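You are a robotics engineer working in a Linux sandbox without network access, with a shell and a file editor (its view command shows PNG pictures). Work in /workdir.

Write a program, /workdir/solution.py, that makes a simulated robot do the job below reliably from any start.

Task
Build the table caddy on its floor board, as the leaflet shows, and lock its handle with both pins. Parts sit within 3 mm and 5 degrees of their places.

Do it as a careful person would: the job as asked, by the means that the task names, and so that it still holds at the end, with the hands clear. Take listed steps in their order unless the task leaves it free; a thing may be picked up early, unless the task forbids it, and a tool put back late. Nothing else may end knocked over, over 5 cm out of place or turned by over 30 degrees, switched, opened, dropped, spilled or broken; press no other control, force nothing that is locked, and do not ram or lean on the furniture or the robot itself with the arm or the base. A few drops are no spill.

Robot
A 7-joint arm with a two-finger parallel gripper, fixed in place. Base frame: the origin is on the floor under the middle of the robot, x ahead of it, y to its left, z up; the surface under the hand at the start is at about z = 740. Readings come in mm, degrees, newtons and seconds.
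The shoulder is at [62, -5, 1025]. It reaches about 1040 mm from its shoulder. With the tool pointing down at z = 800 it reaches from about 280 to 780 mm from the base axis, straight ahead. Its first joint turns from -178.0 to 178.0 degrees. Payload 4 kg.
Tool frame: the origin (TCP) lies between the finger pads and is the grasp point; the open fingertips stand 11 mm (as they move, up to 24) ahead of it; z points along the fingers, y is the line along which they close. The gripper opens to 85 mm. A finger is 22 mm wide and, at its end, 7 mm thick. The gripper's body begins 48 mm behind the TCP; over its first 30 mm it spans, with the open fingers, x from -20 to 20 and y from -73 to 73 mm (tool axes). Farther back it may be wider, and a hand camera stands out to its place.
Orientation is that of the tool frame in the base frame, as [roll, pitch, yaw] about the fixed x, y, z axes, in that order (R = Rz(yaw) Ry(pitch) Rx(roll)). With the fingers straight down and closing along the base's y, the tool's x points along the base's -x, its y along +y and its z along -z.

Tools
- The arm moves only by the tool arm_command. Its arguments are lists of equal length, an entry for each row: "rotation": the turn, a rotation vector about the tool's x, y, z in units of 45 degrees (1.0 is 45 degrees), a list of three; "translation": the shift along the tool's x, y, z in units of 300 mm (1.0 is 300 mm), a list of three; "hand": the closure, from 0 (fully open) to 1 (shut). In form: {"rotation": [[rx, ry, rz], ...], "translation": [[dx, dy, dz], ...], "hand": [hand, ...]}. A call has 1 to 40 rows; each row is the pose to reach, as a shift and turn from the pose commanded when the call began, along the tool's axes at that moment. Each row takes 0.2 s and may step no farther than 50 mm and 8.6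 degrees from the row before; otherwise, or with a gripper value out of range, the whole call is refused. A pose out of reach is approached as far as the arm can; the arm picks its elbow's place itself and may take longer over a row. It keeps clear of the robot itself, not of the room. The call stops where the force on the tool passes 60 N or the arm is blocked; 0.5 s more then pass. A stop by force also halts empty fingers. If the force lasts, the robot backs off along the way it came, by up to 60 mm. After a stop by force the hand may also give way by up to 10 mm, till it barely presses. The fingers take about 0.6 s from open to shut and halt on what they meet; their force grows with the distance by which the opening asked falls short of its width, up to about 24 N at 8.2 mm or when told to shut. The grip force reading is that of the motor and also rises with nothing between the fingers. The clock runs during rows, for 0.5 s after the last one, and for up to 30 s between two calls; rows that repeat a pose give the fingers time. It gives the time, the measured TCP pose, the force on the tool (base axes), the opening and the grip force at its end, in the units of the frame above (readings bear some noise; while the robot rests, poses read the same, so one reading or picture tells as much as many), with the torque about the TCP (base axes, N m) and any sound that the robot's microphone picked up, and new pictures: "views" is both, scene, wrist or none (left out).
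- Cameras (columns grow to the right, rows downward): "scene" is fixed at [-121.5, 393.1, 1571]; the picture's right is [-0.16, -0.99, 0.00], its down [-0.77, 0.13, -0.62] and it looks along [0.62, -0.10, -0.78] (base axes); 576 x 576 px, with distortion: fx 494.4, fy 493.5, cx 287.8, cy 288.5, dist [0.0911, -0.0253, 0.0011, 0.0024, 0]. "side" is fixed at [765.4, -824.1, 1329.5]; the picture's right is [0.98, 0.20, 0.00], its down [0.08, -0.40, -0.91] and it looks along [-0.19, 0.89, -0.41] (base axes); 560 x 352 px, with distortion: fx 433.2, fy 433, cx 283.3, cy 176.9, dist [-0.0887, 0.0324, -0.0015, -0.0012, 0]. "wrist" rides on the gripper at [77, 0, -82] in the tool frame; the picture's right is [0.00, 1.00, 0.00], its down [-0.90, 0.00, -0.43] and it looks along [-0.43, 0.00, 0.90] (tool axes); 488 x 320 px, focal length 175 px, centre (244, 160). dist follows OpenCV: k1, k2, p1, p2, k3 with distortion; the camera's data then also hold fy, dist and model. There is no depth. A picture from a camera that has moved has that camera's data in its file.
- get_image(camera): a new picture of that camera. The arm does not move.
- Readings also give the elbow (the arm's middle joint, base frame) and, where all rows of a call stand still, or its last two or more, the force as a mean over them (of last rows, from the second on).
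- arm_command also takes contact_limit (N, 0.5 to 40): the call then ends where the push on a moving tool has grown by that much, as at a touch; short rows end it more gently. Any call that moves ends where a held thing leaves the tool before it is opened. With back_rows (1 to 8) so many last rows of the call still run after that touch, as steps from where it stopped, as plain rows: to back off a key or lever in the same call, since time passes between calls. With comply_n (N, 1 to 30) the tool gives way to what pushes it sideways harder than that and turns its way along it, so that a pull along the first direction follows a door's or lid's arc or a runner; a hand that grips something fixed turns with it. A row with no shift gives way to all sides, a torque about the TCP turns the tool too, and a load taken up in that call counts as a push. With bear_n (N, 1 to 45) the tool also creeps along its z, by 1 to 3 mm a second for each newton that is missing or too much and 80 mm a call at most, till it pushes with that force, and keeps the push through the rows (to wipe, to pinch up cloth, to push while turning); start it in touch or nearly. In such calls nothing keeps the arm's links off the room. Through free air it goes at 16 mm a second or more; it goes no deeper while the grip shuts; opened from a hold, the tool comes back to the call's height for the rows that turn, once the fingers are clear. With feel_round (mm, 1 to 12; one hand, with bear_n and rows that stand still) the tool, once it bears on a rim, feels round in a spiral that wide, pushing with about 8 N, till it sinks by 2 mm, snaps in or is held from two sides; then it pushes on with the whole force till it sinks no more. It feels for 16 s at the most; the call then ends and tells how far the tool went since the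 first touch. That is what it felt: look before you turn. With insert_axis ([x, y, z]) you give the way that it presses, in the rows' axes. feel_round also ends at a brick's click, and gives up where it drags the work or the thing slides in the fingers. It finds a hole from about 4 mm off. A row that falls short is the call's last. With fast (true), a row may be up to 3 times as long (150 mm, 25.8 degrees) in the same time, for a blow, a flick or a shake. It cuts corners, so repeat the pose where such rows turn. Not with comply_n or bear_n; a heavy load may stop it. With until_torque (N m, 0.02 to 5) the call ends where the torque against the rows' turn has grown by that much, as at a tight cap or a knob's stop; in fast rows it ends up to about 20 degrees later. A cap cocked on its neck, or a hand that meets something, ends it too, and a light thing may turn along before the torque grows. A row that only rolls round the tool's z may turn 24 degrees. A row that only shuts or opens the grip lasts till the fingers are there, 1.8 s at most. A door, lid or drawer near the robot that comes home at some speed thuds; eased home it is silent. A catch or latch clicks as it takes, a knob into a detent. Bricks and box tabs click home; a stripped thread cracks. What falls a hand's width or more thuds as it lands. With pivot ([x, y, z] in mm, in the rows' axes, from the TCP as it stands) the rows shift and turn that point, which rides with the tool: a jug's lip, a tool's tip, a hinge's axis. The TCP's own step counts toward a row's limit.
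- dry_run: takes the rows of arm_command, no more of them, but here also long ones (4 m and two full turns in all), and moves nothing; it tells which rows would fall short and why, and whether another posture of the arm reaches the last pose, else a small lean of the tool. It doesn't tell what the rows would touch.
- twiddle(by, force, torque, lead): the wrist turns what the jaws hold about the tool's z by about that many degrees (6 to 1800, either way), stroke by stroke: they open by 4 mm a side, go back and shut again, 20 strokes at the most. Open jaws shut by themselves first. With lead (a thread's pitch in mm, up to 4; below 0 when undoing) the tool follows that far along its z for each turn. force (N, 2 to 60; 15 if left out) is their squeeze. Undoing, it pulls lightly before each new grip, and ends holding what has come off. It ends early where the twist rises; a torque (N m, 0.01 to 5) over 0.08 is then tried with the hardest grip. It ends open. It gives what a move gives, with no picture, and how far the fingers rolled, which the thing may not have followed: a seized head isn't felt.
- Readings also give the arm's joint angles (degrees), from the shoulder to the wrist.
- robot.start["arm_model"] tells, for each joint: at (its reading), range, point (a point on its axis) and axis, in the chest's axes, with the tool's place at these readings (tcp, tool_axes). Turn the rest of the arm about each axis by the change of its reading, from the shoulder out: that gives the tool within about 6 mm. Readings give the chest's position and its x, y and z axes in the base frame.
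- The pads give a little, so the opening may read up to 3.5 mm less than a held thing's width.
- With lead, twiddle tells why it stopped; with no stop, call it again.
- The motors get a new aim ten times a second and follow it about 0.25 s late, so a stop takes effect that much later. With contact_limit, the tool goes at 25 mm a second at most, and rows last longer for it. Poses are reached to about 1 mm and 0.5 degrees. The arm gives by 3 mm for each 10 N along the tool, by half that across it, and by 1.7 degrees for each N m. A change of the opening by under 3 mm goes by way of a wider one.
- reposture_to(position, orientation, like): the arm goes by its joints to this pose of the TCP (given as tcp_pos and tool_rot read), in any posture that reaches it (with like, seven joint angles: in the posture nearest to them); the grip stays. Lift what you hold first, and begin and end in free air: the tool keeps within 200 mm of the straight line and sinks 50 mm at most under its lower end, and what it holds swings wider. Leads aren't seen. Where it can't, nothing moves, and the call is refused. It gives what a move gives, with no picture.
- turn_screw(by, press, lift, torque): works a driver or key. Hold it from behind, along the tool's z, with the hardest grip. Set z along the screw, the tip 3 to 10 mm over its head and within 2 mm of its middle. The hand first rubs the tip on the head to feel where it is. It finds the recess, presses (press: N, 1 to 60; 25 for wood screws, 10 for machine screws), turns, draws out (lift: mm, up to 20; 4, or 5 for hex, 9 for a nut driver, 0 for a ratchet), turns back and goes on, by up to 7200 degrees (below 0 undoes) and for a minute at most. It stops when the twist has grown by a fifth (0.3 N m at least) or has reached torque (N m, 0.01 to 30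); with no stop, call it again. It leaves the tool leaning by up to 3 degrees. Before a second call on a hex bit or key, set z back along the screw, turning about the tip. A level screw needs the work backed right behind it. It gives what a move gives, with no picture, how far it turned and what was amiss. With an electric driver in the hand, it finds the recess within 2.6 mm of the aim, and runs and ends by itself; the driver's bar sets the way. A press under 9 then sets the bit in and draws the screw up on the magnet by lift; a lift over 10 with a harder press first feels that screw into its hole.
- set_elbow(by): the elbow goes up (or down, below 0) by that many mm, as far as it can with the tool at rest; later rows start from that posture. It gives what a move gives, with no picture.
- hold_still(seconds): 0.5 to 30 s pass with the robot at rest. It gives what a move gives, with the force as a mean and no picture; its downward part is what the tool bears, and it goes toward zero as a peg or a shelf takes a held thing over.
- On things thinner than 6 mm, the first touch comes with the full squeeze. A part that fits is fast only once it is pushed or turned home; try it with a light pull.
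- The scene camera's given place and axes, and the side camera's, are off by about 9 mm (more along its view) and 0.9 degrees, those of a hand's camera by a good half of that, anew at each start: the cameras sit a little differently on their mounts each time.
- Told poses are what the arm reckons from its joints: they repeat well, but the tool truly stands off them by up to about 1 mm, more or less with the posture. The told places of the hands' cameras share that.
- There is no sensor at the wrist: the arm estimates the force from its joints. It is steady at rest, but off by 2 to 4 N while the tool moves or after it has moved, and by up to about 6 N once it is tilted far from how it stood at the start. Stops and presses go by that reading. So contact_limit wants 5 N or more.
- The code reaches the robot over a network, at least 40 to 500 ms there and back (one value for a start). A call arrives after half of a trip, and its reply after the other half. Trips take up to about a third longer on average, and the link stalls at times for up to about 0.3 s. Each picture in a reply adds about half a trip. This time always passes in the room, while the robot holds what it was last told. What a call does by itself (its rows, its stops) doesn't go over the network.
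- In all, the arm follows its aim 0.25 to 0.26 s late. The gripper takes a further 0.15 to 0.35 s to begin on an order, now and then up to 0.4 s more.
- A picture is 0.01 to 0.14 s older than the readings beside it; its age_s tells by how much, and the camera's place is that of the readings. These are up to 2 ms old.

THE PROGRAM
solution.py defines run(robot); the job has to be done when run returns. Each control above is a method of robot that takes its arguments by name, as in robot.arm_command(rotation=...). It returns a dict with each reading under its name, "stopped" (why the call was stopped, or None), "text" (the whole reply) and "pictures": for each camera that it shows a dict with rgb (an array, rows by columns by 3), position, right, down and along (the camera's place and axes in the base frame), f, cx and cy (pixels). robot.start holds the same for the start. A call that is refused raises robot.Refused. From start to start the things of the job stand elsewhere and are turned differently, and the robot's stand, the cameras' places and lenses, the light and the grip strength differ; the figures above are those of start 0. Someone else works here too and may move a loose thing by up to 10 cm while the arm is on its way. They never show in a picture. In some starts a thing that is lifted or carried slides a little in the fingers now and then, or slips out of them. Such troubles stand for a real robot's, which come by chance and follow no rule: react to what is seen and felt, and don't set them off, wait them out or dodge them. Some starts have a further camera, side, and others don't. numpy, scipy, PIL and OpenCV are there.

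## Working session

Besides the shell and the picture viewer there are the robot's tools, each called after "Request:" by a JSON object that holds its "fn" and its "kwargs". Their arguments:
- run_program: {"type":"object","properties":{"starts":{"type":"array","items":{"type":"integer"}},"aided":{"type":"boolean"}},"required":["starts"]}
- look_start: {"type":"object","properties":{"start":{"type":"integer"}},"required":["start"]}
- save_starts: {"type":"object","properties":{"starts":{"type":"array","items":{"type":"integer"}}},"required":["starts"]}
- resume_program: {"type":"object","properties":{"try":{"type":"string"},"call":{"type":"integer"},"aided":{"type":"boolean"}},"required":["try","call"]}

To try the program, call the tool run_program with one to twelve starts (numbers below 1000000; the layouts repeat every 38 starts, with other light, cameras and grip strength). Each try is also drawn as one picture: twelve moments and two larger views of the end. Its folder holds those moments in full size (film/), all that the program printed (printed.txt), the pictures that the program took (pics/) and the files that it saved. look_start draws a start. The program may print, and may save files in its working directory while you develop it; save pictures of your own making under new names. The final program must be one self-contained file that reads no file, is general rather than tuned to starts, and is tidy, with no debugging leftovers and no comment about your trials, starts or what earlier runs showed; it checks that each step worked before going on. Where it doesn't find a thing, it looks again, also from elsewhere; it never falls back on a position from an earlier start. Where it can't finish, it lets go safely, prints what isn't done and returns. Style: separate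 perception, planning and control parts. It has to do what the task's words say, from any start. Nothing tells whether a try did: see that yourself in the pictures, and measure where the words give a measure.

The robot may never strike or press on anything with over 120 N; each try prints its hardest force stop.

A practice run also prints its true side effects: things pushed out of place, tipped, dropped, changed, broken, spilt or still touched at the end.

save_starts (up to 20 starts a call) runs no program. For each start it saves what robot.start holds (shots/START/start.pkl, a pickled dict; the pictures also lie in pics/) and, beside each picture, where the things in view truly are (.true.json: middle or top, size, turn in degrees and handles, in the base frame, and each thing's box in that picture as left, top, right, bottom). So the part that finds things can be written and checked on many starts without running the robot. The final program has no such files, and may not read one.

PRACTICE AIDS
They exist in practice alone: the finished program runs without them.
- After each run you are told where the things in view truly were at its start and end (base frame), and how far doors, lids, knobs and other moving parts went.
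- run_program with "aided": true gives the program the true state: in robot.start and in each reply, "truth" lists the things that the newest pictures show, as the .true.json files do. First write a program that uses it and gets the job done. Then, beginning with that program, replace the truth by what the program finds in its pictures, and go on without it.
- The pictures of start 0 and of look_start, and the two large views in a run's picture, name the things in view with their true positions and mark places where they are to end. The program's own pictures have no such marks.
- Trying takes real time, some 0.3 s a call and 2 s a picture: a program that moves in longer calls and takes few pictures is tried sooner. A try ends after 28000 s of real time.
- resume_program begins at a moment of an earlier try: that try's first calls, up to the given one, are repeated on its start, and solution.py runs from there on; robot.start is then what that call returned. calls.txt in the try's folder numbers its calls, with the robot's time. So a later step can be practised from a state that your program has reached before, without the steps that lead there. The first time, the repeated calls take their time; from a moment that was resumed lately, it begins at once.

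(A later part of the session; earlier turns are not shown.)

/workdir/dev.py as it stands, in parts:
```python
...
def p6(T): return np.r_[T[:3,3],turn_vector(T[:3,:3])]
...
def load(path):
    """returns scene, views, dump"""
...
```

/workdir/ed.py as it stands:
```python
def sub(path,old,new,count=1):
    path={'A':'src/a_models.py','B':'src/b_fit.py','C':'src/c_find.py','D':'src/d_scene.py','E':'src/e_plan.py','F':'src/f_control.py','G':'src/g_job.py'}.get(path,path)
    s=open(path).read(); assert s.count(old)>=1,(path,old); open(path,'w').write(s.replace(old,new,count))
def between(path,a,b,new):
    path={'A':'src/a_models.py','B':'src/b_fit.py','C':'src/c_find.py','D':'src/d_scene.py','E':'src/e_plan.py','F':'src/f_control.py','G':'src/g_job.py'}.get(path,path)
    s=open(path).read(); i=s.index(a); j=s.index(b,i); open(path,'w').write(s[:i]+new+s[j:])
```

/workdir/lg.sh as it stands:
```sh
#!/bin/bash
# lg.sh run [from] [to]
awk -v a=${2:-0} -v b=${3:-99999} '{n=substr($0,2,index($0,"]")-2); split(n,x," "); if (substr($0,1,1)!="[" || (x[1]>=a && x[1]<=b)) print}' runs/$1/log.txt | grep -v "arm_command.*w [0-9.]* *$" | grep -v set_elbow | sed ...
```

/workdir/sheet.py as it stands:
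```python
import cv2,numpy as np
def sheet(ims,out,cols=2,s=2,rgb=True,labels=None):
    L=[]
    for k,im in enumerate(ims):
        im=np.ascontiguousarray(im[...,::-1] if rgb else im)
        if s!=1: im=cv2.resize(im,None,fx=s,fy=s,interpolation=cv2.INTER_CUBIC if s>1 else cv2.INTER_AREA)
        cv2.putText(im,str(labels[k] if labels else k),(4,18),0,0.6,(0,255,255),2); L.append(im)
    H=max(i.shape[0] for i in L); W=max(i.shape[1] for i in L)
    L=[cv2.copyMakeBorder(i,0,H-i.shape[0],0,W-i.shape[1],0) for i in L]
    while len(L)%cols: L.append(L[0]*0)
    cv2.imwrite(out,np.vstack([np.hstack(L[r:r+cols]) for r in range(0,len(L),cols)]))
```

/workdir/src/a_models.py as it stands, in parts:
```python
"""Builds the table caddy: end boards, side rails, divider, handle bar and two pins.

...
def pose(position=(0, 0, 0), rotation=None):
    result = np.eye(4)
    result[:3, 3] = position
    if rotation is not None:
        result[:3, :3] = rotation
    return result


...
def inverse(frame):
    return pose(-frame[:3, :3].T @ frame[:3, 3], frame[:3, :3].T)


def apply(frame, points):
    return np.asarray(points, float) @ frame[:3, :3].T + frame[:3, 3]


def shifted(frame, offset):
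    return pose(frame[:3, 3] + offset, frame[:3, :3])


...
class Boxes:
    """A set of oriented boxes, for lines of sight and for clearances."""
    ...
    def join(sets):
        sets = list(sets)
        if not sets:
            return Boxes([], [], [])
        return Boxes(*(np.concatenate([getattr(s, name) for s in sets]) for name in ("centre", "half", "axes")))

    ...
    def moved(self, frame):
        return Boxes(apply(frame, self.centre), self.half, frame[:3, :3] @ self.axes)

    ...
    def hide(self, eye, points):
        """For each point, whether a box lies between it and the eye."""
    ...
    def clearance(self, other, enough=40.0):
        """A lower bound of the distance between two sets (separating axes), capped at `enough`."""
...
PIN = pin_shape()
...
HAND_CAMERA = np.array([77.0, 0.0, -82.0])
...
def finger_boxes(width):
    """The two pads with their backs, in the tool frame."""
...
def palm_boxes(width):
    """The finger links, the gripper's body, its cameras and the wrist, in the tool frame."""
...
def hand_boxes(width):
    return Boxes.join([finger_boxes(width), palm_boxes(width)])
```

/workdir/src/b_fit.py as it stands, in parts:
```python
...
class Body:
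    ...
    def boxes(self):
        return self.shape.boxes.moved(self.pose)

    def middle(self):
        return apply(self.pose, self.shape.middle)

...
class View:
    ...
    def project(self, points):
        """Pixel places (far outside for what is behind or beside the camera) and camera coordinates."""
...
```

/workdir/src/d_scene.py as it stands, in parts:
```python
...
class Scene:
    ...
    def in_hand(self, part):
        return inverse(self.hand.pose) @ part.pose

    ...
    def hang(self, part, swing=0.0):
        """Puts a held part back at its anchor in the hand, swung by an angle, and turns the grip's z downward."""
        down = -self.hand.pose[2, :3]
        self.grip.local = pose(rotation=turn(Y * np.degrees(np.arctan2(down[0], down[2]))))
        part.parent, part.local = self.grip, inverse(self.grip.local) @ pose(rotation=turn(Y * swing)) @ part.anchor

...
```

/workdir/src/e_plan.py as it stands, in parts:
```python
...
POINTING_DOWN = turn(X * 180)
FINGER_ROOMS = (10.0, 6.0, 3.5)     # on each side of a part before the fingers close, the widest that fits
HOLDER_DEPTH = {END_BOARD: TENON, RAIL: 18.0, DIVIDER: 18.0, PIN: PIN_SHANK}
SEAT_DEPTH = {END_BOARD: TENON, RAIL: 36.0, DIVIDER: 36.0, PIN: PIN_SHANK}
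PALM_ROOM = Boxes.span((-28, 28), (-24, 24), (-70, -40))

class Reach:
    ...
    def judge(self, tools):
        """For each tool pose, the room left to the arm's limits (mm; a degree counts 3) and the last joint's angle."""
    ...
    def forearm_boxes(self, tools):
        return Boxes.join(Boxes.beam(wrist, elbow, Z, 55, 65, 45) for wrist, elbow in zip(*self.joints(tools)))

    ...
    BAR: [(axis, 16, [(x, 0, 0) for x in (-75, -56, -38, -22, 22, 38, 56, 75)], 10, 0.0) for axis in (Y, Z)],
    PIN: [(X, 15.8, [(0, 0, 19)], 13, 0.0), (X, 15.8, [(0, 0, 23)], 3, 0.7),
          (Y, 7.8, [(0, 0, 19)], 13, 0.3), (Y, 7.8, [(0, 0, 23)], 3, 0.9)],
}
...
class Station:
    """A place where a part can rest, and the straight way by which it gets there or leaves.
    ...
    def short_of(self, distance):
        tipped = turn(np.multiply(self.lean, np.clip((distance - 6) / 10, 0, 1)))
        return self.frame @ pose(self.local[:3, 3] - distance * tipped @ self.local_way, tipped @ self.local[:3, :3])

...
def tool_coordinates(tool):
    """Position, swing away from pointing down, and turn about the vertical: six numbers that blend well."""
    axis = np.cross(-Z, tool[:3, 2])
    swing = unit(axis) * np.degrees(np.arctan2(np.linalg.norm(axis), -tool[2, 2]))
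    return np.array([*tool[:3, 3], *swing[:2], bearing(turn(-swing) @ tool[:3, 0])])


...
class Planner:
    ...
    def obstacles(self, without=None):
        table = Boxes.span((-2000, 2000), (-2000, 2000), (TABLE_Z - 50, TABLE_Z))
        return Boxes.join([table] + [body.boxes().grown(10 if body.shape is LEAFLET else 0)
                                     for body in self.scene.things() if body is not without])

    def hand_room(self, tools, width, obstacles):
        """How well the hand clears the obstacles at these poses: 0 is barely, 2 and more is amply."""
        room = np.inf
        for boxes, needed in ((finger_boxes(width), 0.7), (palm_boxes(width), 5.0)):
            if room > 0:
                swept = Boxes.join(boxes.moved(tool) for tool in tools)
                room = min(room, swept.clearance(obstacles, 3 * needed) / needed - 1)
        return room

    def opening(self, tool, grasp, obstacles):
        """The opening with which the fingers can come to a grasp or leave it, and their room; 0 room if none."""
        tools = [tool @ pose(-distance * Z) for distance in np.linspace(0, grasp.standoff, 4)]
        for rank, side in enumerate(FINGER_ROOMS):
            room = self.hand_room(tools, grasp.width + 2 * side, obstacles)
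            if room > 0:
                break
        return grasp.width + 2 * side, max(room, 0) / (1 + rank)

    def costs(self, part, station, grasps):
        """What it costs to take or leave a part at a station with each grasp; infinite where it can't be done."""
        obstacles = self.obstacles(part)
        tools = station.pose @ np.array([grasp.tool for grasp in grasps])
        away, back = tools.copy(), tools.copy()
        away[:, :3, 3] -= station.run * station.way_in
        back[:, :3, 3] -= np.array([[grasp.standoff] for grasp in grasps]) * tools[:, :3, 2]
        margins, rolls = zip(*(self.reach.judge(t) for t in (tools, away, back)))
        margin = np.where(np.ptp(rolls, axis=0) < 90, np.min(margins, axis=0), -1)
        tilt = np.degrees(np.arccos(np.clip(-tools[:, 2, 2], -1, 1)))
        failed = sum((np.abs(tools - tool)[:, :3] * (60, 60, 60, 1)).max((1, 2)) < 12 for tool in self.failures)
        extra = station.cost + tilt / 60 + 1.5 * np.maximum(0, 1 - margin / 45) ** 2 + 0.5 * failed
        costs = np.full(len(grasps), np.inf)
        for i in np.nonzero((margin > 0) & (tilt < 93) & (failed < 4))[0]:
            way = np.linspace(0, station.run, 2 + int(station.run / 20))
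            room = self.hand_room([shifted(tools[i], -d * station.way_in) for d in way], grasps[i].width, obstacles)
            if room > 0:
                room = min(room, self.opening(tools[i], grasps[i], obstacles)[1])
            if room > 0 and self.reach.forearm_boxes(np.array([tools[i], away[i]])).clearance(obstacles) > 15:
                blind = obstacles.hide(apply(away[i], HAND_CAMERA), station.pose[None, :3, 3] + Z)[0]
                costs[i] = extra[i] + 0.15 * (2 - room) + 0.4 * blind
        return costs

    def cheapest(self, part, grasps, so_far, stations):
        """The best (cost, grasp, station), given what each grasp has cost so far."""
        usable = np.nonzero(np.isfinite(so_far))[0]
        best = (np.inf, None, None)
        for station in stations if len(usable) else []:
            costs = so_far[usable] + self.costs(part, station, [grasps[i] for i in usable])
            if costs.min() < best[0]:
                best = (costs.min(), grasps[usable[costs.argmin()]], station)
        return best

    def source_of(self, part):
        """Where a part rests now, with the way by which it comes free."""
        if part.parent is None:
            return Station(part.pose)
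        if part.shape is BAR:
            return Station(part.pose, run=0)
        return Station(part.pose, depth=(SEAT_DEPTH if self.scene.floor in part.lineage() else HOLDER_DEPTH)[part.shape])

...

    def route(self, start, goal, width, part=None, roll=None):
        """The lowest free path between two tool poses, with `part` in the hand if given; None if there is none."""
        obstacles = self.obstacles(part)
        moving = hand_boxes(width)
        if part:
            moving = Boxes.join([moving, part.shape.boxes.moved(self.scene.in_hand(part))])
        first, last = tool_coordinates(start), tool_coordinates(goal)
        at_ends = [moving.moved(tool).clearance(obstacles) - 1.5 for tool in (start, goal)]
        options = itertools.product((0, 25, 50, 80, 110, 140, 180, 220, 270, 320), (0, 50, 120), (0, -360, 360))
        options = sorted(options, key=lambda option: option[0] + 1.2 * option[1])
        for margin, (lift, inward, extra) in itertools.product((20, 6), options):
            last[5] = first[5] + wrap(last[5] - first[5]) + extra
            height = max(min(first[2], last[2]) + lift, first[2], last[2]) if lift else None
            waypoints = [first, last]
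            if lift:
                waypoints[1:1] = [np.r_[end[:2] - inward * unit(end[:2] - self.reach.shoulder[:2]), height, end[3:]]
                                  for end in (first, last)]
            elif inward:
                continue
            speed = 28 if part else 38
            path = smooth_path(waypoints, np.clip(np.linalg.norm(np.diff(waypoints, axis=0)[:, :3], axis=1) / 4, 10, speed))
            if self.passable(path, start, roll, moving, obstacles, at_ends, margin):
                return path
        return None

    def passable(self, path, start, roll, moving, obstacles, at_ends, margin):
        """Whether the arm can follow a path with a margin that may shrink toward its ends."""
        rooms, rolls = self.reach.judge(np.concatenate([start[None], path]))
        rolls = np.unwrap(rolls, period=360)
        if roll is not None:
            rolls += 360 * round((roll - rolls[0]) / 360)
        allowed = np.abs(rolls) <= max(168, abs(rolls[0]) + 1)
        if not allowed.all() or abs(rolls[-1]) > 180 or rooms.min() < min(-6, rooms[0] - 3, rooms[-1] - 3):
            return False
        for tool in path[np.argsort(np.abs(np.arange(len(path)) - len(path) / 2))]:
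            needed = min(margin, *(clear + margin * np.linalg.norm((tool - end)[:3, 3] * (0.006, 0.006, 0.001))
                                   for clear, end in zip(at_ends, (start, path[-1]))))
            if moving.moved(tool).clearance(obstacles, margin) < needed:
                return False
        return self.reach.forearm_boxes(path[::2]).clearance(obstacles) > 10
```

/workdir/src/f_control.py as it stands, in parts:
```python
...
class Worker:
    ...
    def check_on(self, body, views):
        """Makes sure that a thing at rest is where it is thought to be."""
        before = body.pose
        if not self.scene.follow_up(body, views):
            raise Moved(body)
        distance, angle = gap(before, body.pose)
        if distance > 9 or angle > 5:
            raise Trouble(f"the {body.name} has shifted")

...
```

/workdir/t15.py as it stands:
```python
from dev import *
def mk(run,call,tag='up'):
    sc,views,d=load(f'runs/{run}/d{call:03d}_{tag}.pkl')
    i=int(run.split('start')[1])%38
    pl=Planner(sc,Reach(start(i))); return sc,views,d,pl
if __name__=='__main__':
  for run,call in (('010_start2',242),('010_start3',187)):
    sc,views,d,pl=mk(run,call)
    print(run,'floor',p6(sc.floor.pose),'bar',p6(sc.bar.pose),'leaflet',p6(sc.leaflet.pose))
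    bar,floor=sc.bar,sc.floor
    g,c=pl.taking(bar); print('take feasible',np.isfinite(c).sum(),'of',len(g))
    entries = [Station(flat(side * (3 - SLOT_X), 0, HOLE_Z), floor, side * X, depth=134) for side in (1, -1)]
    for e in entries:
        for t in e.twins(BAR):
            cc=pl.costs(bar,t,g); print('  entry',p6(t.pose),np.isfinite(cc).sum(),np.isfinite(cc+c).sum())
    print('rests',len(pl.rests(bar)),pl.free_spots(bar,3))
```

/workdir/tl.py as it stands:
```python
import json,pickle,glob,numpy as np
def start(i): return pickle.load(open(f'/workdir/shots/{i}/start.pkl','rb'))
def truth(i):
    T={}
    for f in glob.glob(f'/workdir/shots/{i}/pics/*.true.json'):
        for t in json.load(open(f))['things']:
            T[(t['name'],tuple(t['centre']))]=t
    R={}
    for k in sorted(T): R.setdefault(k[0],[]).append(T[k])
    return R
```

```bash
cd /workdir && ./lg.sh 010_start24 380 505 | sed 's/follow_up/up/; s/handle bar/bar/' | cut -c1-135 | head -80
```

```text
[383 604] hold pin 2 True slid [0.27 0.32 5.53 -0.1 -11.62 0.03] wr0.91/18 sc0.55/10 err [-2.4 -2.6 -9.1] tilt 7
[383 604] TROUBLE the pin 2 has slid too far in the fingers
[383 604] PUT end kit [70. 20. 26. -0. -0. -90.] w16 tip[0. 5. 13.] tilt11
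[387 611] hold pin 2 True slid [-0.07 0.5 4.85 -0.05 -11.08 0.01] wr0.92/21 sc0.74/8 err [2.3 -2.3 -8.8] tilt 12
[387 611] up end kit True moved [-0.35 0.01 0.15 0.03 0.03 0.04] barx 6.8 wr0.86/287 sc0.83/153 
[391 615] hold pin 2 True slid [-0.53 0.3 5.11 0.01 -11.76 0.02] wr0.87/21 sc0.66/8 err [3.1 -2.2 -7.2] tilt 11
[391 615] up end kit True moved [0.23 -0.05 0.12 0.05 0.02 0.02] barx 6.8 wr0.83/285 sc0.83/144 
[395 618] hold pin 2 True slid [-0.31 0.12 5.39 -0.01 -11.88 0.02] wr0.96/21 sc1.00/8 err [2.3 -2.5 -7.9] tilt 12
[395 618] up end kit True moved [-0.06 -0.13 0.06 0.02 -0. 0.01] barx 6.8 wr0.82/286 sc0.83/143 
[400 626] arm_command 6 [273. 533.1 827.3] F [0.8 0. 0.1] w 16.0  6 touch
[400 626] pushed: short 16.6 off [0.31 -0.22 16.56 0.06 -0.04 0.39] [53. 46.9 -16.3 81.3 1. 48.8 69.2]
[404 629] hold pin 2 True slid [-0.46 0.11 5.47 0.05 -11.96 0.03] wr0.95/21 sc0.83/8 err [2.4 -2.1 -8.6] tilt 13
[404 629] up end kit True moved [0.02 0.05 -0.04 -0.01 0.01 0. ] barx 6.8 wr0.83/283 sc0.82/145 
[408 633] hold pin 2 True slid [-0.6 0.28 5.21 0.06 -11.77 0.01] wr0.91/21 sc0.82/8 err [2.9 -1.9 -7.9] tilt 13
[408 633] up end kit True moved [0.13 0.27 0.16 -0. -0.01 0. ] barx 6.8 wr0.81/285 sc0.82/144 
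[413 641] arm_command 6 [273.9 533.5 827.4] F [0.4 0.3 1.9] w 16.0  6 touch
[413 641] pushed: short 16.7 off [-0.41 0.21 16.69 -0.05 -0.09 0.4 ] [52.8 47. -16.6 81. 1.3 49. 69.1]
[417 645] hold pin 2 True slid [-0.38 0.11 5.64 0.04 -11.63 -0.01] wr0.96/21 sc0.25/8 err [2. -2.2 -8.2] tilt 13
[417 645] up end kit True moved [-0.25 -0.34 -0.17 0.01 0.01 0.03] barx 6.8 wr0.83/284 sc0.84/145 
[422 653] arm_command 6 [272.4 532.2 827.3] F [0.4 -1.6 0.1] w 16.0  6 touch
[422 653] pushed: short 16.4 off [1.17 -0.06 16.43 -0.28 0.22 0.03] [52.7 46.6 -16.9 82. 1.6 48.1 68.5]
[426 656] hold pin 2 True slid [-0.69 0.37 5.46 -0.02 -11.85 0.05] wr0.94/21 sc0.75/8 err [2.6 -1.8 -8.2] tilt 12
[426 656] up end kit True moved [0.01 0.35 -0.02 -0. 0.01 0. ] barx 6.8 wr0.81/283 sc0.81/146 
[430 659] hold pin 2 True slid [-0.52 0.23 5.46 0.03 -11.82 0.01] wr0.90/21 sc1.00/8 err [2.4 -2.6 -8.4] tilt 12
[430 659] up end kit True moved [0.06 -0.12 -0.11 0. -0. 0.01] barx 6.8 wr0.81/286 sc0.83/144 
[435 667] arm_command 6 [274.2 534.4 827.2] F [2.4 -1.5 1.1] w 16.0  5 touch
[435 667] pushed: short 16.6 off [-1.36 -0.41 16.63 -0.38 -0.06 -0.04] [52.2 47.1 -17.3 81.1 1.6 48.7 68.7]
[439 670] hold pin 2 True slid [-0.62 0.12 5.45 0.05 -11.82 -0.01] wr0.85/21 sc0.72/8 err [3.2 -2.6 -8.2] tilt 12
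[439 670] up end kit True moved [-0.06 -0.02 0.16 0. 0.01 -0.04] barx 6.8 wr0.83/284 sc0.81/145 
[443 673] hold pin 2 True slid [-0.43 0.44 5.59 -0.07 -11.72 0.04] wr0.93/21 sc0.75/8 err [2.9 -2.4 -7.6] tilt 13
[443 673] up end kit True moved [-0.06 0.06 0.02 0. -0.01 -0.02] barx 6.8 wr0.83/284 sc0.81/143 
[448 682] arm_command 6 [274.6 532. 827.5] F [1.8 -0.4 -1.6] w 16.0  6 touch
[448 682] pushed: short 16.5 off [-0.41 2. 16.53 0.21 0.22 0.04] [52.5 46.9 -17.2 81.4 2.3 48.7 68. ]
[452 685] hold pin 2 True slid [-0.59 0.21 5.24 0.01 -11.75 0.02] wr0.92/21 sc0.49/8 err [2.9 -2.2 -8.2] tilt 12
[452 685] up end kit True moved [0.32 0.07 -0.1 -0.01 0. 0.04] barx 6.8 wr0.82/284 sc0.84/145 
[456 688] hold pin 2 True slid [-0.38 0.21 5.48 -0. -11.8 0.03] wr0.88/21 sc0.38/8 err [2.3 -2.5 -8.3] tilt 13
[456 688] up end kit True moved [-0.27 -0.16 -0.11 0.01 0.01 -0.02] barx 6.8 wr0.80/287 sc0.82/144 
[461 696] arm_command 6 [272.5 534.7 827.4] F [2.1 -1. -0.5] w 16.0  6 touch
[461 696] pushed: short 16.8 off [-0.4 -1.63 16.8 0. -0.03 0.08] [52.5 47.1 -17.6 81.1 2.4 48.8 67.8]
[465 699] hold pin 2 True slid [-0.46 0.28 5.56 -0.01 -12.03 0.01] wr0.95/21 sc0.75/8 err [2.4 -2.4 -8.3] tilt 12
[465 699] up end kit True moved [-0.04 -0.05 0.04 0.01 -0. 0.03] barx 6.8 wr0.83/283 sc0.84/144 
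[470 708] arm_command 6 [271.9 531.3 827.3] F [0.3 -0.2 1.4] w 16.0  6 touch
[470 708] pushed: short 16.6 off [2.23 0.53 16.56 0.03 0.06 0.25] [51.9 46.8 -18.1 82. 2.6 48.2 68. ]
[474 710] hold pin 2 True slid [-0.27 0.32 5.46 -0.02 -11.66 0.02] wr0.94/21 sc0.83/8 err [2.4 -2.1 -7.9] tilt 13
[474 710] up end kit True moved [-0.15 0.27 0.18 -0.01 0. -0.03] barx 6.8 wr0.82/284 sc0.83/145 
[478 714] hold pin 2 True slid [-0.4 0.31 5.61 -0.05 -11.95 0.03] wr0.92/21 sc1.00/8 err [3.1 -2. -8.3] tilt 12
[478 714] up end kit True moved [-0.03 -0.04 0.02 0.01 -0.01 -0.01] barx 6.8 wr0.84/287 sc0.84/143 
[483 722] arm_command 6 [274.6 535.4 827.2] F [-0.6 -0.5 0. ] w 16.0  5 touch
[483 722] pushed: short 16.2 off [-2.64 -0.53 16.22 -0.06 0.3 -0.27] [51.9 47.2 -18.2 81.1 2.9 48.5 67.4]
[484 724] TROUBLE the pin 2 does not go in
[484 724] PUT end kit [70. 20. 26. 0. 0. 90.] w16 tip[0. 5. 13.] tilt11
[490 734] hold pin 2 True slid [0.43 -0.34 6.85 0.27 -11.36 0.01] wr0.91/23 sc0.79/14 err [-0.7 1.9 -7.4] tilt 13
[490 734] up end kit True moved [0.53 -0.28 -0.04 -0.04 0.02 -0.01] barx 6.8 wr0.89/201 sc0.84/169 
[494 738] hold pin 2 True slid [-0.47 0.01 -15.94 0.01 -54.2 -0.03] wr0.81/15 sc1.00/1 err [-19.2 20.1 15.9] tilt 12
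[494 738] TROUBLE the pin 2 has slid too far in the fingers
[494 738] TROUBLE no place to set the pin 2 down
[495 742] arm_command 23 [259.8 547.3 828.4] F [-0.3 0.3 0.4] w 16.0  5 touch
[500 747] up pin 2 True moved [1.09 -1.89 0.49 -1.08 1.64 0.17] barx 6.8 wr0.78/27 sc0.64/13 err [1. 1.3 41.3] tilt 101
[501 752] cpu 51.124136503
```

```bash
cd /workdir && ./lg.sh 010_start24 340 384 | sed 's/follow_up/up/; s/handle bar/bar/' | cut -c1-135; python - <<'E'
from dev import *
ims=[]
for c in (383,387,391):
    sc,views,d=load(f'runs/010_start24/d{c}_hold.pkl')
    v=views[0]; p=sc.B['pin 2']; 
    u=v.project(p.middle())[0].astype(int)
    ims.append(cv2.resize(v.rgb[u[1]-50:u[1]+50,u[0]-40:u[0]+40],None,fx=5,fy=5,interpolation=cv2.INTER_CUBIC))
cv2.imwrite('v/a.jpg',np.hstack(ims)[...,::-1])
E
```

```text
[341 535] up bar True moved [0.35 0.16 -0.57 0.01 -0.05 -0.06] barx 2.1 wr0.94/104 sc0.96/83 err [1.3 0.2 -0.8] tilt 0
[347 545] taken w 16.0 [54.2 41.6 4.9 69.9 -3. 68.9 -6.6]
[350 546] hold bar True slid [0.06 0.33 -0.62 -0.07 0.03 0.03] wr0.93/75 sc0.93/69 err [0.8 -0.2 -0.3] tilt 0
[354 549] up floor board True moved [-0.39 -0.32 0.24 0.07 0.01 0.06] wr0.00/0 sc0.96/95 err [1.6 -1. -0.5] tilt 0
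[363 571] up bar True moved [-0.34 0.4 -0.22 -0.18 -0.03 -0.11] barx -0.4 wr0.91/104 sc0.98/85 err [1.3 0.2 -0.8] tilt 0
[363 571] TAKE pin 2 w16 tip[0. 8. 6.] tilt0
[368 580] up pin 2 True moved [0.37 -0.14 -0.61 0.47 0.01 0.52] barx -0.4 wr0.79/25 sc0.89/14 err [1.4 0.1 -1.1] tilt 0
[375 593] taken w 16.0 [80.8 47.6 22.4 73.3 -19.3 62.5 -102.4]
[375 593] PUT bar [-106. 0. 8. 0. 0. 90.] w16 tip[0. 8. 6.] tilt0
[379 600] hold pin 2 True slid [-1.31 -0.03 -0.5 -0.01 -0.62 -0. ] wr0.62/26 sc1.00/6 err [-0.8 -0.2 -0.6] tilt 6
[379 600] up bar True moved [7.01 0.4 -0.6 0.34 -0.05 -0.06] barx 6.8 wr0.90/69 sc0.91/89 err [6.2 5.2 -1.4] tilt 0
[383 604] hold pin 2 True slid [0.27 0.32 5.53 -0.1 -11.62 0.03] wr0.91/18 sc0.55/10 err [-2.4 -2.6 -9.1] tilt 7
[383 604] TROUBLE the pin 2 has slid too far in the fingers
[383 604] PUT end kit [70. 20. 26. -0. -0. -90.] w16 tip[0. 5. 13.] tilt11
```

View /workdir/v/a.jpg

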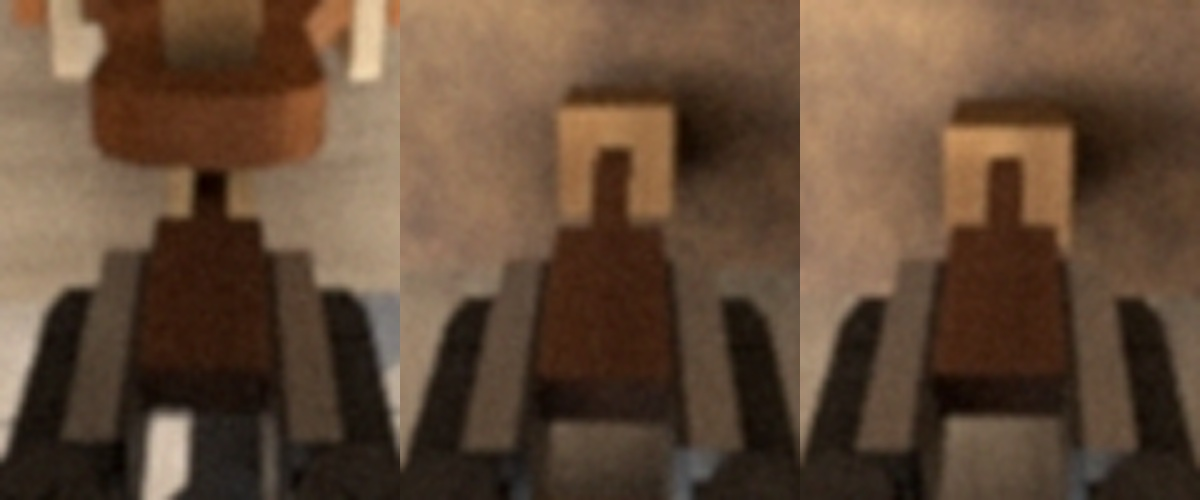

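```bash
cd /workdir && ./lg.sh 010_start2 40 170 | sed 's/follow_up/up/; s/handle bar/bar/' | grep -E "hold|TROUBLE|PUT|TAKE|floor" | cut -c1-135 | head -60
```

```text
[42 97] PUT floor board [-95. 0. 0. 0. 0. 90.] w12 tip[0. 0. 118.] tilt0
[46 104] hold end board 1 True slid [-1.09 -0.32 -0.62 -0.3 0.02 -0.11] wr0.99/89 sc0.93/68 err [0.7 -0.3 1.1] tilt 0
[46 104] up floor board True moved [-0.16 0.41 -0.13 -0.01 0.04 -0. ] wr0.99/137 sc1.00/115 err [1. -1.2 -0.4] tilt 0
[50 109] hold end board 1 True slid [-0.72 -0.32 -0.92 -0.31 -0.04 -0.07] wr0.98/91 sc0.94/66 err [0.3 -0.5 0.6] tilt 0
[50 109] up floor board True moved [0.2 -0.13 0. -0.01 0.01 0.08] wr0.99/135 sc1.00/113 err [0.8 -1.2 -0.3] tilt 0
[60 125] TAKE end board 2 w12 tip[0. 0. 118.] tilt0
[72 149] PUT floor board [95. 0. 0. 0. 0. 90.] w12 tip[0. 0. 118.] tilt0
[76 156] hold end board 2 True slid [-1.29 -0.28 2.07 -0.1 -0.04 -0.3 ] wr0.97/65 sc0.93/62 err [0.1 -0.7 0.9] tilt 0
[76 156] up floor board True moved [-0.78 -0.57 0.23 -0.02 -0.01 -0.01] wr0.98/107 sc1.00/92 err [1. -0.3 -0.1] tilt 0
[80 161] hold end board 2 True slid [-1.09 -0.47 2.01 -0.19 -0.17 -0.28] wr0.92/95 sc0.95/62 err [0.3 -0.2 0.9] tilt 0
[80 161] up floor board True moved [0.07 -0. -0.15 -0.01 0.02 0.01] wr0.99/112 sc0.97/91 err [1. -0.4 -0.2] tilt 0
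[89 174] hold end board 2 True slid [-1.14 -0.31 8.96 -0.12 -0.23 -0.24] wr0.96/69 sc0.99/62 err [0.7 -0.5 0.1] tilt 0
[89 174] up floor board True moved [-0.05 0.41 -0.27 -0. 0.01 0.23] wr0.96/120 sc0.98/88 err [1.2 -0.7 -0.5] tilt 0
[93 178] hold end board 2 True slid [-1.33 -0.29 9.08 -0.11 -0.23 -0.31] wr0.96/93 sc0.99/63 err [0.4 -0.8 0. ] tilt 0
[93 178] up floor board True moved [-0.03 0.04 -0.07 -0.01 0.01 -0.01] wr0.97/119 sc0.99/90 err [1.3 -0.7 -0.6] tilt 0
[103 194] TAKE side rail 1 w8 tip[-20. 0. -8.] tilt0
[115 219] PUT floor board [0. -42. 42. 0. 0. 180.] w8 tip[-20. 0. -8.] tilt0
[119 227] hold side rail 1 True slid [0.16 0.44 -0.32 -0.08 0.1 -0.3 ] wr0.98/157 sc0.95/55 err [0.1 -0.1 0.6] tilt 0
[119 227] up floor board True moved [-0.12 -0.12 0.32 0.01 -0.03 -0.04] wr0.92/63 sc0.86/78 err [-0.2 -0.1 0.2] tilt 0
[123 232] hold side rail 1 True slid [0.24 0.42 -0.25 -0.17 0.16 -0.28] wr0.97/157 sc1.00/53 err [-0.1 -0.4 0.6] tilt 0
[123 232] up floor board True moved [0.29 -0.09 -0.2 -0.01 -0. -0.01] wr1.00/64 sc0.83/77 err [-0.5 -0.1 0. ] tilt 0
[135 252] TAKE side rail 2 w8 tip[-20. 0. -8.] tilt0
[147 276] PUT floor board [0. 42. 42. 0. 0. 180.] w8 tip[-20. 0. -8.] tilt0
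[151 281] hold side rail 2 True slid [0.71 0.82 11.33 -0.24 -1.47 0.33] wr0.94/154 sc0.60/43 err [1.9 0.2 7.3] tilt 6
[151 281] up floor board True moved [-0.09 -8.82 0.97 0.6 0.1 4.22] wr0.90/31 sc0.96/94 err [-0.4 0.4 1. ] tilt 0
[155 285] hold side rail 2 True slid [0.74 0.6 17.5 -0.47 -5.92 -0.01] wr0.99/148 sc0.97/43 err [0.6 -0.7 -0.5] tilt 4
[155 285] TROUBLE the side rail 2 has slid too far in the fingers
[155 285] PUT None [479.44 272.42 758. 0. 0. 45. ] w8 tip[-20. 0. 10.] tilt6
[159 295] hold side rail 2 True slid [0.61 0.29 17.34 -0.38 -6.04 -0.16] wr0.98/148 sc0.99/80 err [0.3 -0.5 -0. ] tilt 0
[163 299] hold side rail 2 True slid [0.88 0.3 17.36 -0.43 -5.97 -0.21] wr0.95/147 sc0.97/77 err [0.3 -0.5 0.5] tilt 0
[170 310] TAKE side rail 2 w8 tip[20. 0. -8.] tilt0
```

```bash
cd /workdir && python - <<'E'
import cv2,numpy as np
a=cv2.imread('runs/010_start24/o166_up.jpg'); b=cv2.imread('runs/010_start2/o186_up.jpg')
cv2.imwrite('v/a.jpg',cv2.resize(np.vstack([a,b]),None,fx=0.75,fy=0.75,interpolation=cv2.INTER_AREA))
E
```

```text
(no output)
```

View /workdir/v/a.jpg

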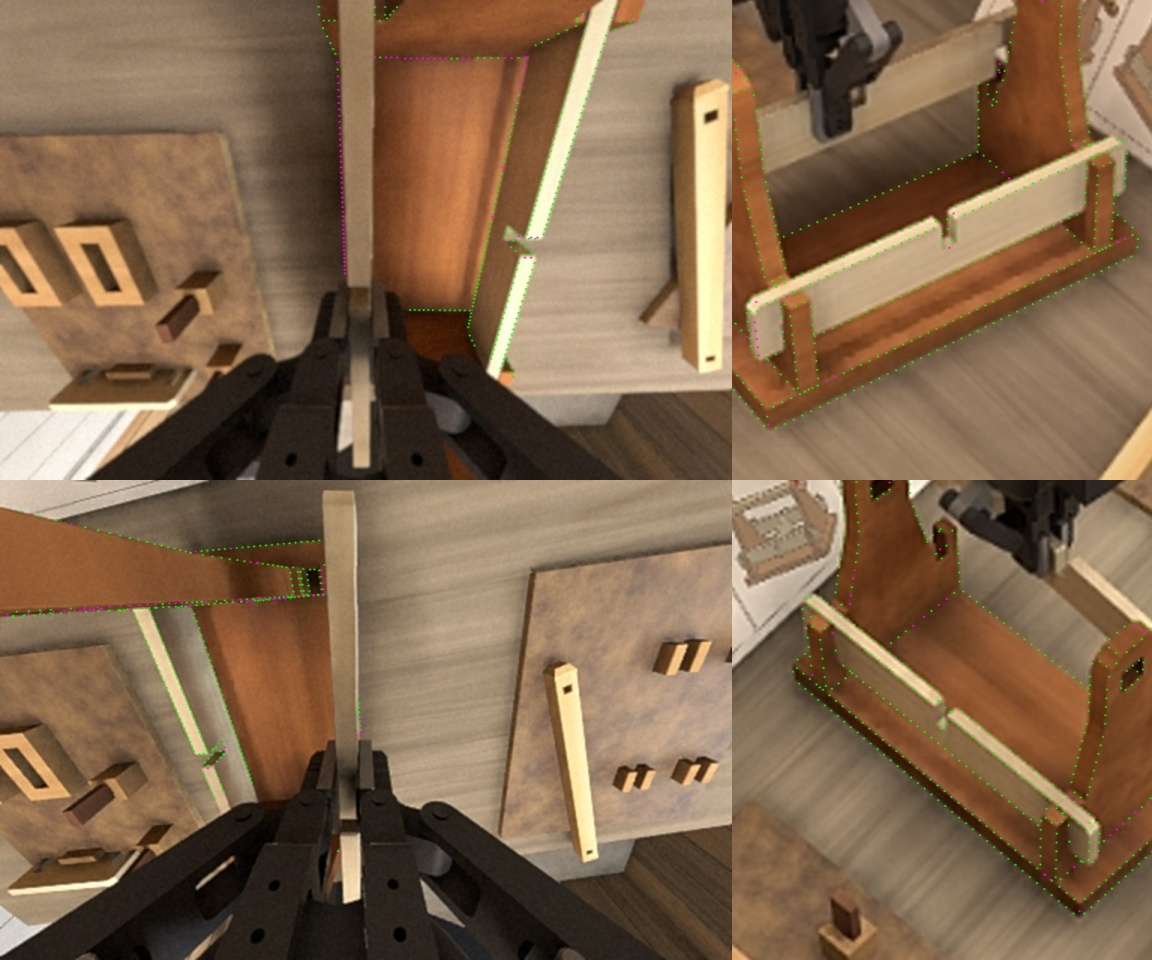

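```bash
cd /workdir && sed -n '180,186p' runs/010_start2/calls.txt; awk '/^\[18[2-5]/' runs/010_start2/log.txt | cut -c1-200; cat > t16.py <<'E'
from t15 import *
sc,views,d,pl=mk('010_start2',175)
part=sc.B['side rail 2']
sc2,_,_,_=mk('010_start2',186,'hold')
inh=sc2.in_hand(sc2.B['side rail 2'])
tool=shifted(part.pose@inverse(inh),22*Z); sc.hand.local=tool; part.anchor=inh; sc.hang(part)
goal=sc2.hand.pose
path=pl.route(tool,goal,8,part,20.5)
mv=part.shape.boxes.moved(inh); ob=pl.obstacles(part)
print(tool_coordinates(tool))
for t in path: print(tool_coordinates(t),round(mv.moved(t).clearance(ob),1),round(hand_boxes(8).moved(t).clearance(ob),1), apply(inverse(sc.floor.pose),t[:3,3]))
E
python t16.py
```

```text
180 326.1 s arm_command
181 328.2 s arm_command
182 330.4 s arm_command
183 333.4 s arm_command
184 334.9 s hold_still
185 335.2 s get_image
186 335.9 s get_image
[182   330]   taken w 7.9 [ 40.   44.8  11.3  89.7 -10.9  47.   20.5]
[182   330] PUT floor board [  0.  42.  42.   0.   0. 180.] w8 tip[20.  0. -8.] tilt1
[494.83 286.86 796.17  -0.39   0.28  44.96]
[494.83 286.86 801.86  -0.39   0.28  44.96] 28.4 37.5 [ 14.05 135.48  43.52]
[494.83 286.86 813.22  -0.39   0.28  44.96] 39.8 40.0 [ 14.02 135.6   54.89]
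[494.83 286.86 830.27  -0.39   0.28  44.96] 40.0 40.0 [ 13.97 135.77  71.94]
[494.83 286.86 847.32  -0.39   0.28  44.96] 40.0 40.0 [ 13.92 135.94  88.99]
[493.96 290.45 861.53  -0.4    0.26  44.55] 40.0 40.0 [ 12.58 132.63 103.23]
[491.34 301.22 870.06  -0.44   0.2   43.33] 40.0 40.0 [  8.66 122.34 111.85]
[486.99 319.17 872.9   -0.49   0.11  41.31] 33.8 40.0 [  2.15 105.08 114.84]
[481.76 340.72 872.9   -0.56  -0.    38.87] 21.6 40.0 [ -5.65  84.33 115.03]
[476.53 362.26 872.9   -0.63  -0.11  36.44] 21.8 31.2 [-13.45  63.58 115.22]
[473.04 376.62 872.9   -0.67  -0.19  34.81] 17.2 26.0 [-18.65  49.74 115.34]
[471.3  383.8  872.9   -0.69  -0.23  34.  ] 10.0 26.6 [-21.25  42.83 115.4 ]
```

```bash
cd /workdir && cat > t17.py <<'E'
from dev import *
import os
for f in sorted(glob.glob('runs/010_start2/d1[2-9]*.pkl')):
    d=pickle.load(open(f,'rb'))
    fl=[t for t in d['truth'] if t['name']=='caddy floor']
    st=d['state']['bodies']
    print(os.path.basename(f),fl and (fl[0]['centre'],fl[0]['yaw']),p6(st['floor board'][0])[[0,1,5]],tool_coordinates(st['hand'][0]))
E
python t17.py; awk '/^\[1(4[7-9]|5[0-9])/' runs/010_start2/log.txt | cut -c1-200;  sed -n '147,157p' runs/010_start2/calls.txt
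```

```text
d123_hold.pkl ([435.0, 399.0, 748.0], 30.0) [ 434.8   398.92 -149.92] [395.8  425.7  855.4   -0.11   0.4   29.8 ]
d123_up.pkl ([435.0, 399.0, 748.0], 30.0) [ 434.8   398.92 -149.92] [395.8  425.7  855.4   -0.11   0.4   29.8 ]
d135_up.pkl ([435.0, 399.0, 748.0], 30.0) [ 434.5   398.85 -149.93] [395.9  425.1  855.9    0.07   0.27  29.8 ]
d140_up.pkl ([435.0, 399.0, 748.0], 30.0) [ 434.9   398.79 -149.98] [619.4   89.1  824.6    0.12  -0.43  42.1 ]
d151_hold.pkl ([431.0, 406.0, 748.0], 34.0) [ 434.9   398.79 -149.98] [440.   353.3  871.6   -0.37   0.25  29.6 ]
d151_up.pkl ([431.0, 406.0, 748.0], 34.0) [ 434.9   398.79 -149.98] [440.   353.3  871.6   -0.37   0.25  29.6 ]
d155_hold.pkl ([425.0, 415.0, 748.0], 39.0) [ 430.56  406.47 -145.75] [435.7  361.7  867.7    0.72  -1.57  34.7 ]
d159_hold.pkl ([425.0, 415.0, 748.0], 39.0) [ 430.56  406.47 -145.75] [462.8  257.   813.7    4.18  -3.45  45.22]
d163_hold.pkl ([425.0, 415.0, 748.0], 39.0) [ 430.56  406.47 -145.75] [464.1  256.7  796.9    4.58  -4.05  44.72]
d170_up.pkl ([425.0, 415.0, 748.0], 39.0) [ 430.56  406.47 -145.75] [461.7  253.5  833.     4.29  -3.63  44.72]
d175_up.pkl ([425.0, 415.0, 748.0], 39.0) [ 430.56  406.47 -145.75] [494.5  286.4  816.6   -0.35  -0.07  45.  ]
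d186_hold.pkl ([425.0, 415.0, 748.0], 39.0) [ 430.56  406.47 -145.75] [471.3  383.8  872.9   -0.69  -0.23  34.  ]
d186_up.pkl ([425.0, 415.0, 748.0], 39.0) [ 430.56  406.47 -145.75] [471.3  383.8  872.9   -0.69  -0.23  34.  ]
d190_hold.pkl ([425.0, 415.0, 748.0], 39.0) [ 425.22  414.47 -140.98] [466.4  395.7  872.6   -0.17   0.38  38.5 ]
d190_up.pkl ([425.0, 415.0, 748.0], 39.0) [ 425.22  414.47 -140.98] [466.4  395.7  872.6   -0.17   0.38  38.5 ]
d194_hold.pkl ([425.0, 415.0, 748.0], 39.0) [ 425.1   414.82 -140.89] [466.8  394.4  857.4   -0.17   0.37  39.  ]
d194_up.pkl ([425.0, 415.0, 748.0], 39.0) [ 425.1   414.82 -140.89] [466.8  394.4  857.4   -0.17   0.37  39.  ]
d198_hold.pkl ([425.0, 415.0, 748.0], 39.0) [ 425.29  414.86 -140.92] [467.4  394.7  855.    -0.17   0.37  39.  ]
d198_up.pkl ([425.0, 415.0, 748.0], 39.0) [ 425.29  414.86 -140.92] [467.4  394.7  855.    -0.17   0.37  39.  ]
[147   276]   taken w 7.9 [ 15.5  47.   12.5  78.4 -11.3  55.7  41.5]
[147   276] PUT floor board [  0.  42.  42.   0.   0. 180.] w8 tip[-20.   0.  -8.] tilt0
[151   281] hold side rail 2 True slid [ 0.71  0.82 11.33 -0.24 -1.47  0.33] wr0.94/154 sc0.60/43 err [1.9 0.2 7.3] tilt 6
[151   281] follow_up floor board True moved [-0.09 -8.82  0.97  0.6   0.1   4.22]  wr0.90/31 sc0.96/94 err [-0.4  0.4  1. ] tilt 0
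[155   285] hold side rail 2 True slid [ 0.74  0.6  17.5  -0.47 -5.92 -0.01] wr0.99/148 sc0.97/43 err [ 0.6 -0.7 -0.5] tilt 4
[155   285] TROUBLE the side rail 2 has slid too far in the fingers
[155   285] PUT None [479.44 272.42 758.     0.     0.    45.  ] w8 tip[-20.   0.  10.] tilt6
[159   295] hold side rail 2 True slid [ 0.61  0.29 17.34 -0.38 -6.04 -0.16] wr0.98/148 sc0.99/80 err [ 0.3 -0.5 -0. ] tilt 0
147 275.6 s arm_command
148 279.3 s arm_command
149 280.7 s hold_still
150 281.1 s get_image
151 281.7 s get_image
152 283.9 s arm_command
153 285.4 s hold_still
154 285.8 s get_image
155 286.5 s get_image
156 293.4 s arm_command
157 294.7 s hold_still
```

```bash
cd /workdir && rm -rf src_v2 && cp -r src src_v2 && cat > e1.py <<'E'
from ed import *
sub('E','FINGER_ROOMS = (10.0, 6.0, 3.5) ','FINGER_ROOMS = (10.0, 6.0, 3.5, 2.0) ')
sub('E','''    PIN: [(X, 15.8, [(0, 0, 19)], 13, 0.0), (X, 15.8, [(0, 0, 23)], 3, 0.7),
          (Y, 7.8, [(0, 0, 19)], 13, 0.3), (Y, 7.8, [(0, 0, 23)], 3, 0.9)],''',
'''    PIN: [(X, 15.8, [(0, y, 19) for y in (0, -8.5, 8.5, -11, 11)], 14, 0.0), (X, 15.8, [(0, 0, 23)], 3, 1.5),
          (Y, 7.8, [(0, 0, 19)], 13, 0.3), (Y, 7.8, [(0, 0, 23)], 3, 1.8)],''')
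between('E','    def hand_room(','    def cheapest(','''    def hand_room(self, tools, width, obstacles):
        """How well the hand clears the obstacles at these poses: 0 is not at all, 1 is enough, 3 is amply."""
        room = np.inf
        for boxes, enough in ((finger_boxes(width), 0.7), (palm_boxes(width), 5.0)):
            if room > LEAST_ROOM:
                swept = Boxes.join(boxes.moved(tool) for tool in tools)
                room = min(room, swept.clearance(obstacles, 3 * enough) / enough)
        return room

    def opening(self, tool, grasp, obstacles):
        """The opening with which the fingers can come to a grasp or leave it, and the room that they have then."""
        tools = [tool @ pose(-distance * Z) for distance in np.linspace(0, grasp.standoff, 4)]
        for rank, side in enumerate(FINGER_ROOMS):
            room = self.hand_room(tools, grasp.width + 2 * side, obstacles)
            if room > 1:
                break
        return grasp.width + 2 * side, min(room, (3, 2, 1.3, 0.8)[rank])

    def costs(self, part, station, grasps):
        """What it costs to take or leave a part at a station with each grasp; infinite where it can't be done."""
        obstacles, holds = self.obstacles(part), np.array([grasp.tool for grasp in grasps])
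        way = np.array([station.short_of(d) for d in np.linspace(0, station.run, 2 + int(station.run / 20))])
        tools, away, back = way[0] @ holds, way[-1] @ holds, way[0] @ holds
        back[:, :3, 3] -= np.array([[grasp.standoff] for grasp in grasps]) * tools[:, :3, 2]
        margins, rolls = zip(*(self.reach.judge(t) for t in (tools, away, back)))
        margin = np.where(np.ptp(rolls, axis=0) < 90, np.min(margins, axis=0), -np.inf)
        tilt = np.degrees(np.arccos(np.clip(-tools[:, 2, 2], -1, 1)))
        failed = sum((np.abs(tools - tool)[:, :3] * (60, 60, 60, 1)).max((1, 2)) < 12 for tool in self.failures)
        extra = station.cost + tilt / 60 + 1.5 * np.maximum(0, 1 - margin / 45) ** 2 + 0.5 * failed
        costs = np.full(len(grasps), np.inf)
        for i in np.nonzero((margin > -5) & (tilt < 93))[0]:
            room = self.hand_room(way @ holds[i], grasps[i].width, obstacles)
            if room > LEAST_ROOM:
                room = min(room, self.opening(tools[i], grasps[i], obstacles)[1])
            if room > LEAST_ROOM and self.reach.forearm_boxes(np.array([tools[i], away[i]])).clearance(obstacles) > 15:
                blind = obstacles.hide(apply(away[i], HAND_CAMERA), station.pose[None, :3, 3] + Z)[0]
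                costs[i] = extra[i] + 0.15 * (3 - room) + 4 * max(0, 1 - room) + 0.4 * blind
        return costs

''')
sub('E','PALM_ROOM =','LEAST_ROOM = 0.35\nSAG = 25.0                          # allowed for under a carried part, in case it slides\nPALM_ROOM =')
sub('E','''        if part.parent is None:
            return Station(part.pose)
''','''        if part.parent is None:     # it may have been measured a little too deep in whatever it lies on
            sunk = np.clip(-part.boxes().clearance(self.obstacles(part)), 0, 3)
            return Station(shifted(part.pose, (sunk + 0.7) * Z))
''')
between('E','    def route(','        first, last = tool_coordinates(start)','''    def swept(self, tool, width, part):
        """The room that the hand takes at a pose, with a part in it if given."""
        boxes = [hand_boxes(width).moved(tool)]
        if part:
            boxes += [part.shape.boxes.moved(shifted(tool @ self.scene.in_hand(part), -sag * Z)) for sag in (0, SAG)]
        return Boxes.join(boxes)

    def route(self, start, goal, width, part=None, roll=None):
        """The lowest free path between two tool poses, with `part` in the hand if given; None if there is none."""
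        obstacles, moving = self.obstacles(part), functools.partial(self.swept, width=width, part=part)
''')
sub('E','moving.moved(tool).clearance(obstacles) - 1.5','moving(tool).clearance(obstacles) - 1.5')
sub('E','moving.moved(tool).clearance(obstacles, margin)','moving(tool).clearance(obstacles, margin)')
E
python e1.py; grep -n "needed = min" -A3 src/e_plan.py
```

```text
357:            needed = min(margin, *(clear + margin * np.linalg.norm((tool - end)[:3, 3] * (0.006, 0.006, 0.001))
358-                                   for clear, end in zip(at_ends, (start, path[-1]))))
359-            if moving(tool).clearance(obstacles, margin) < needed:
360-                return False
```

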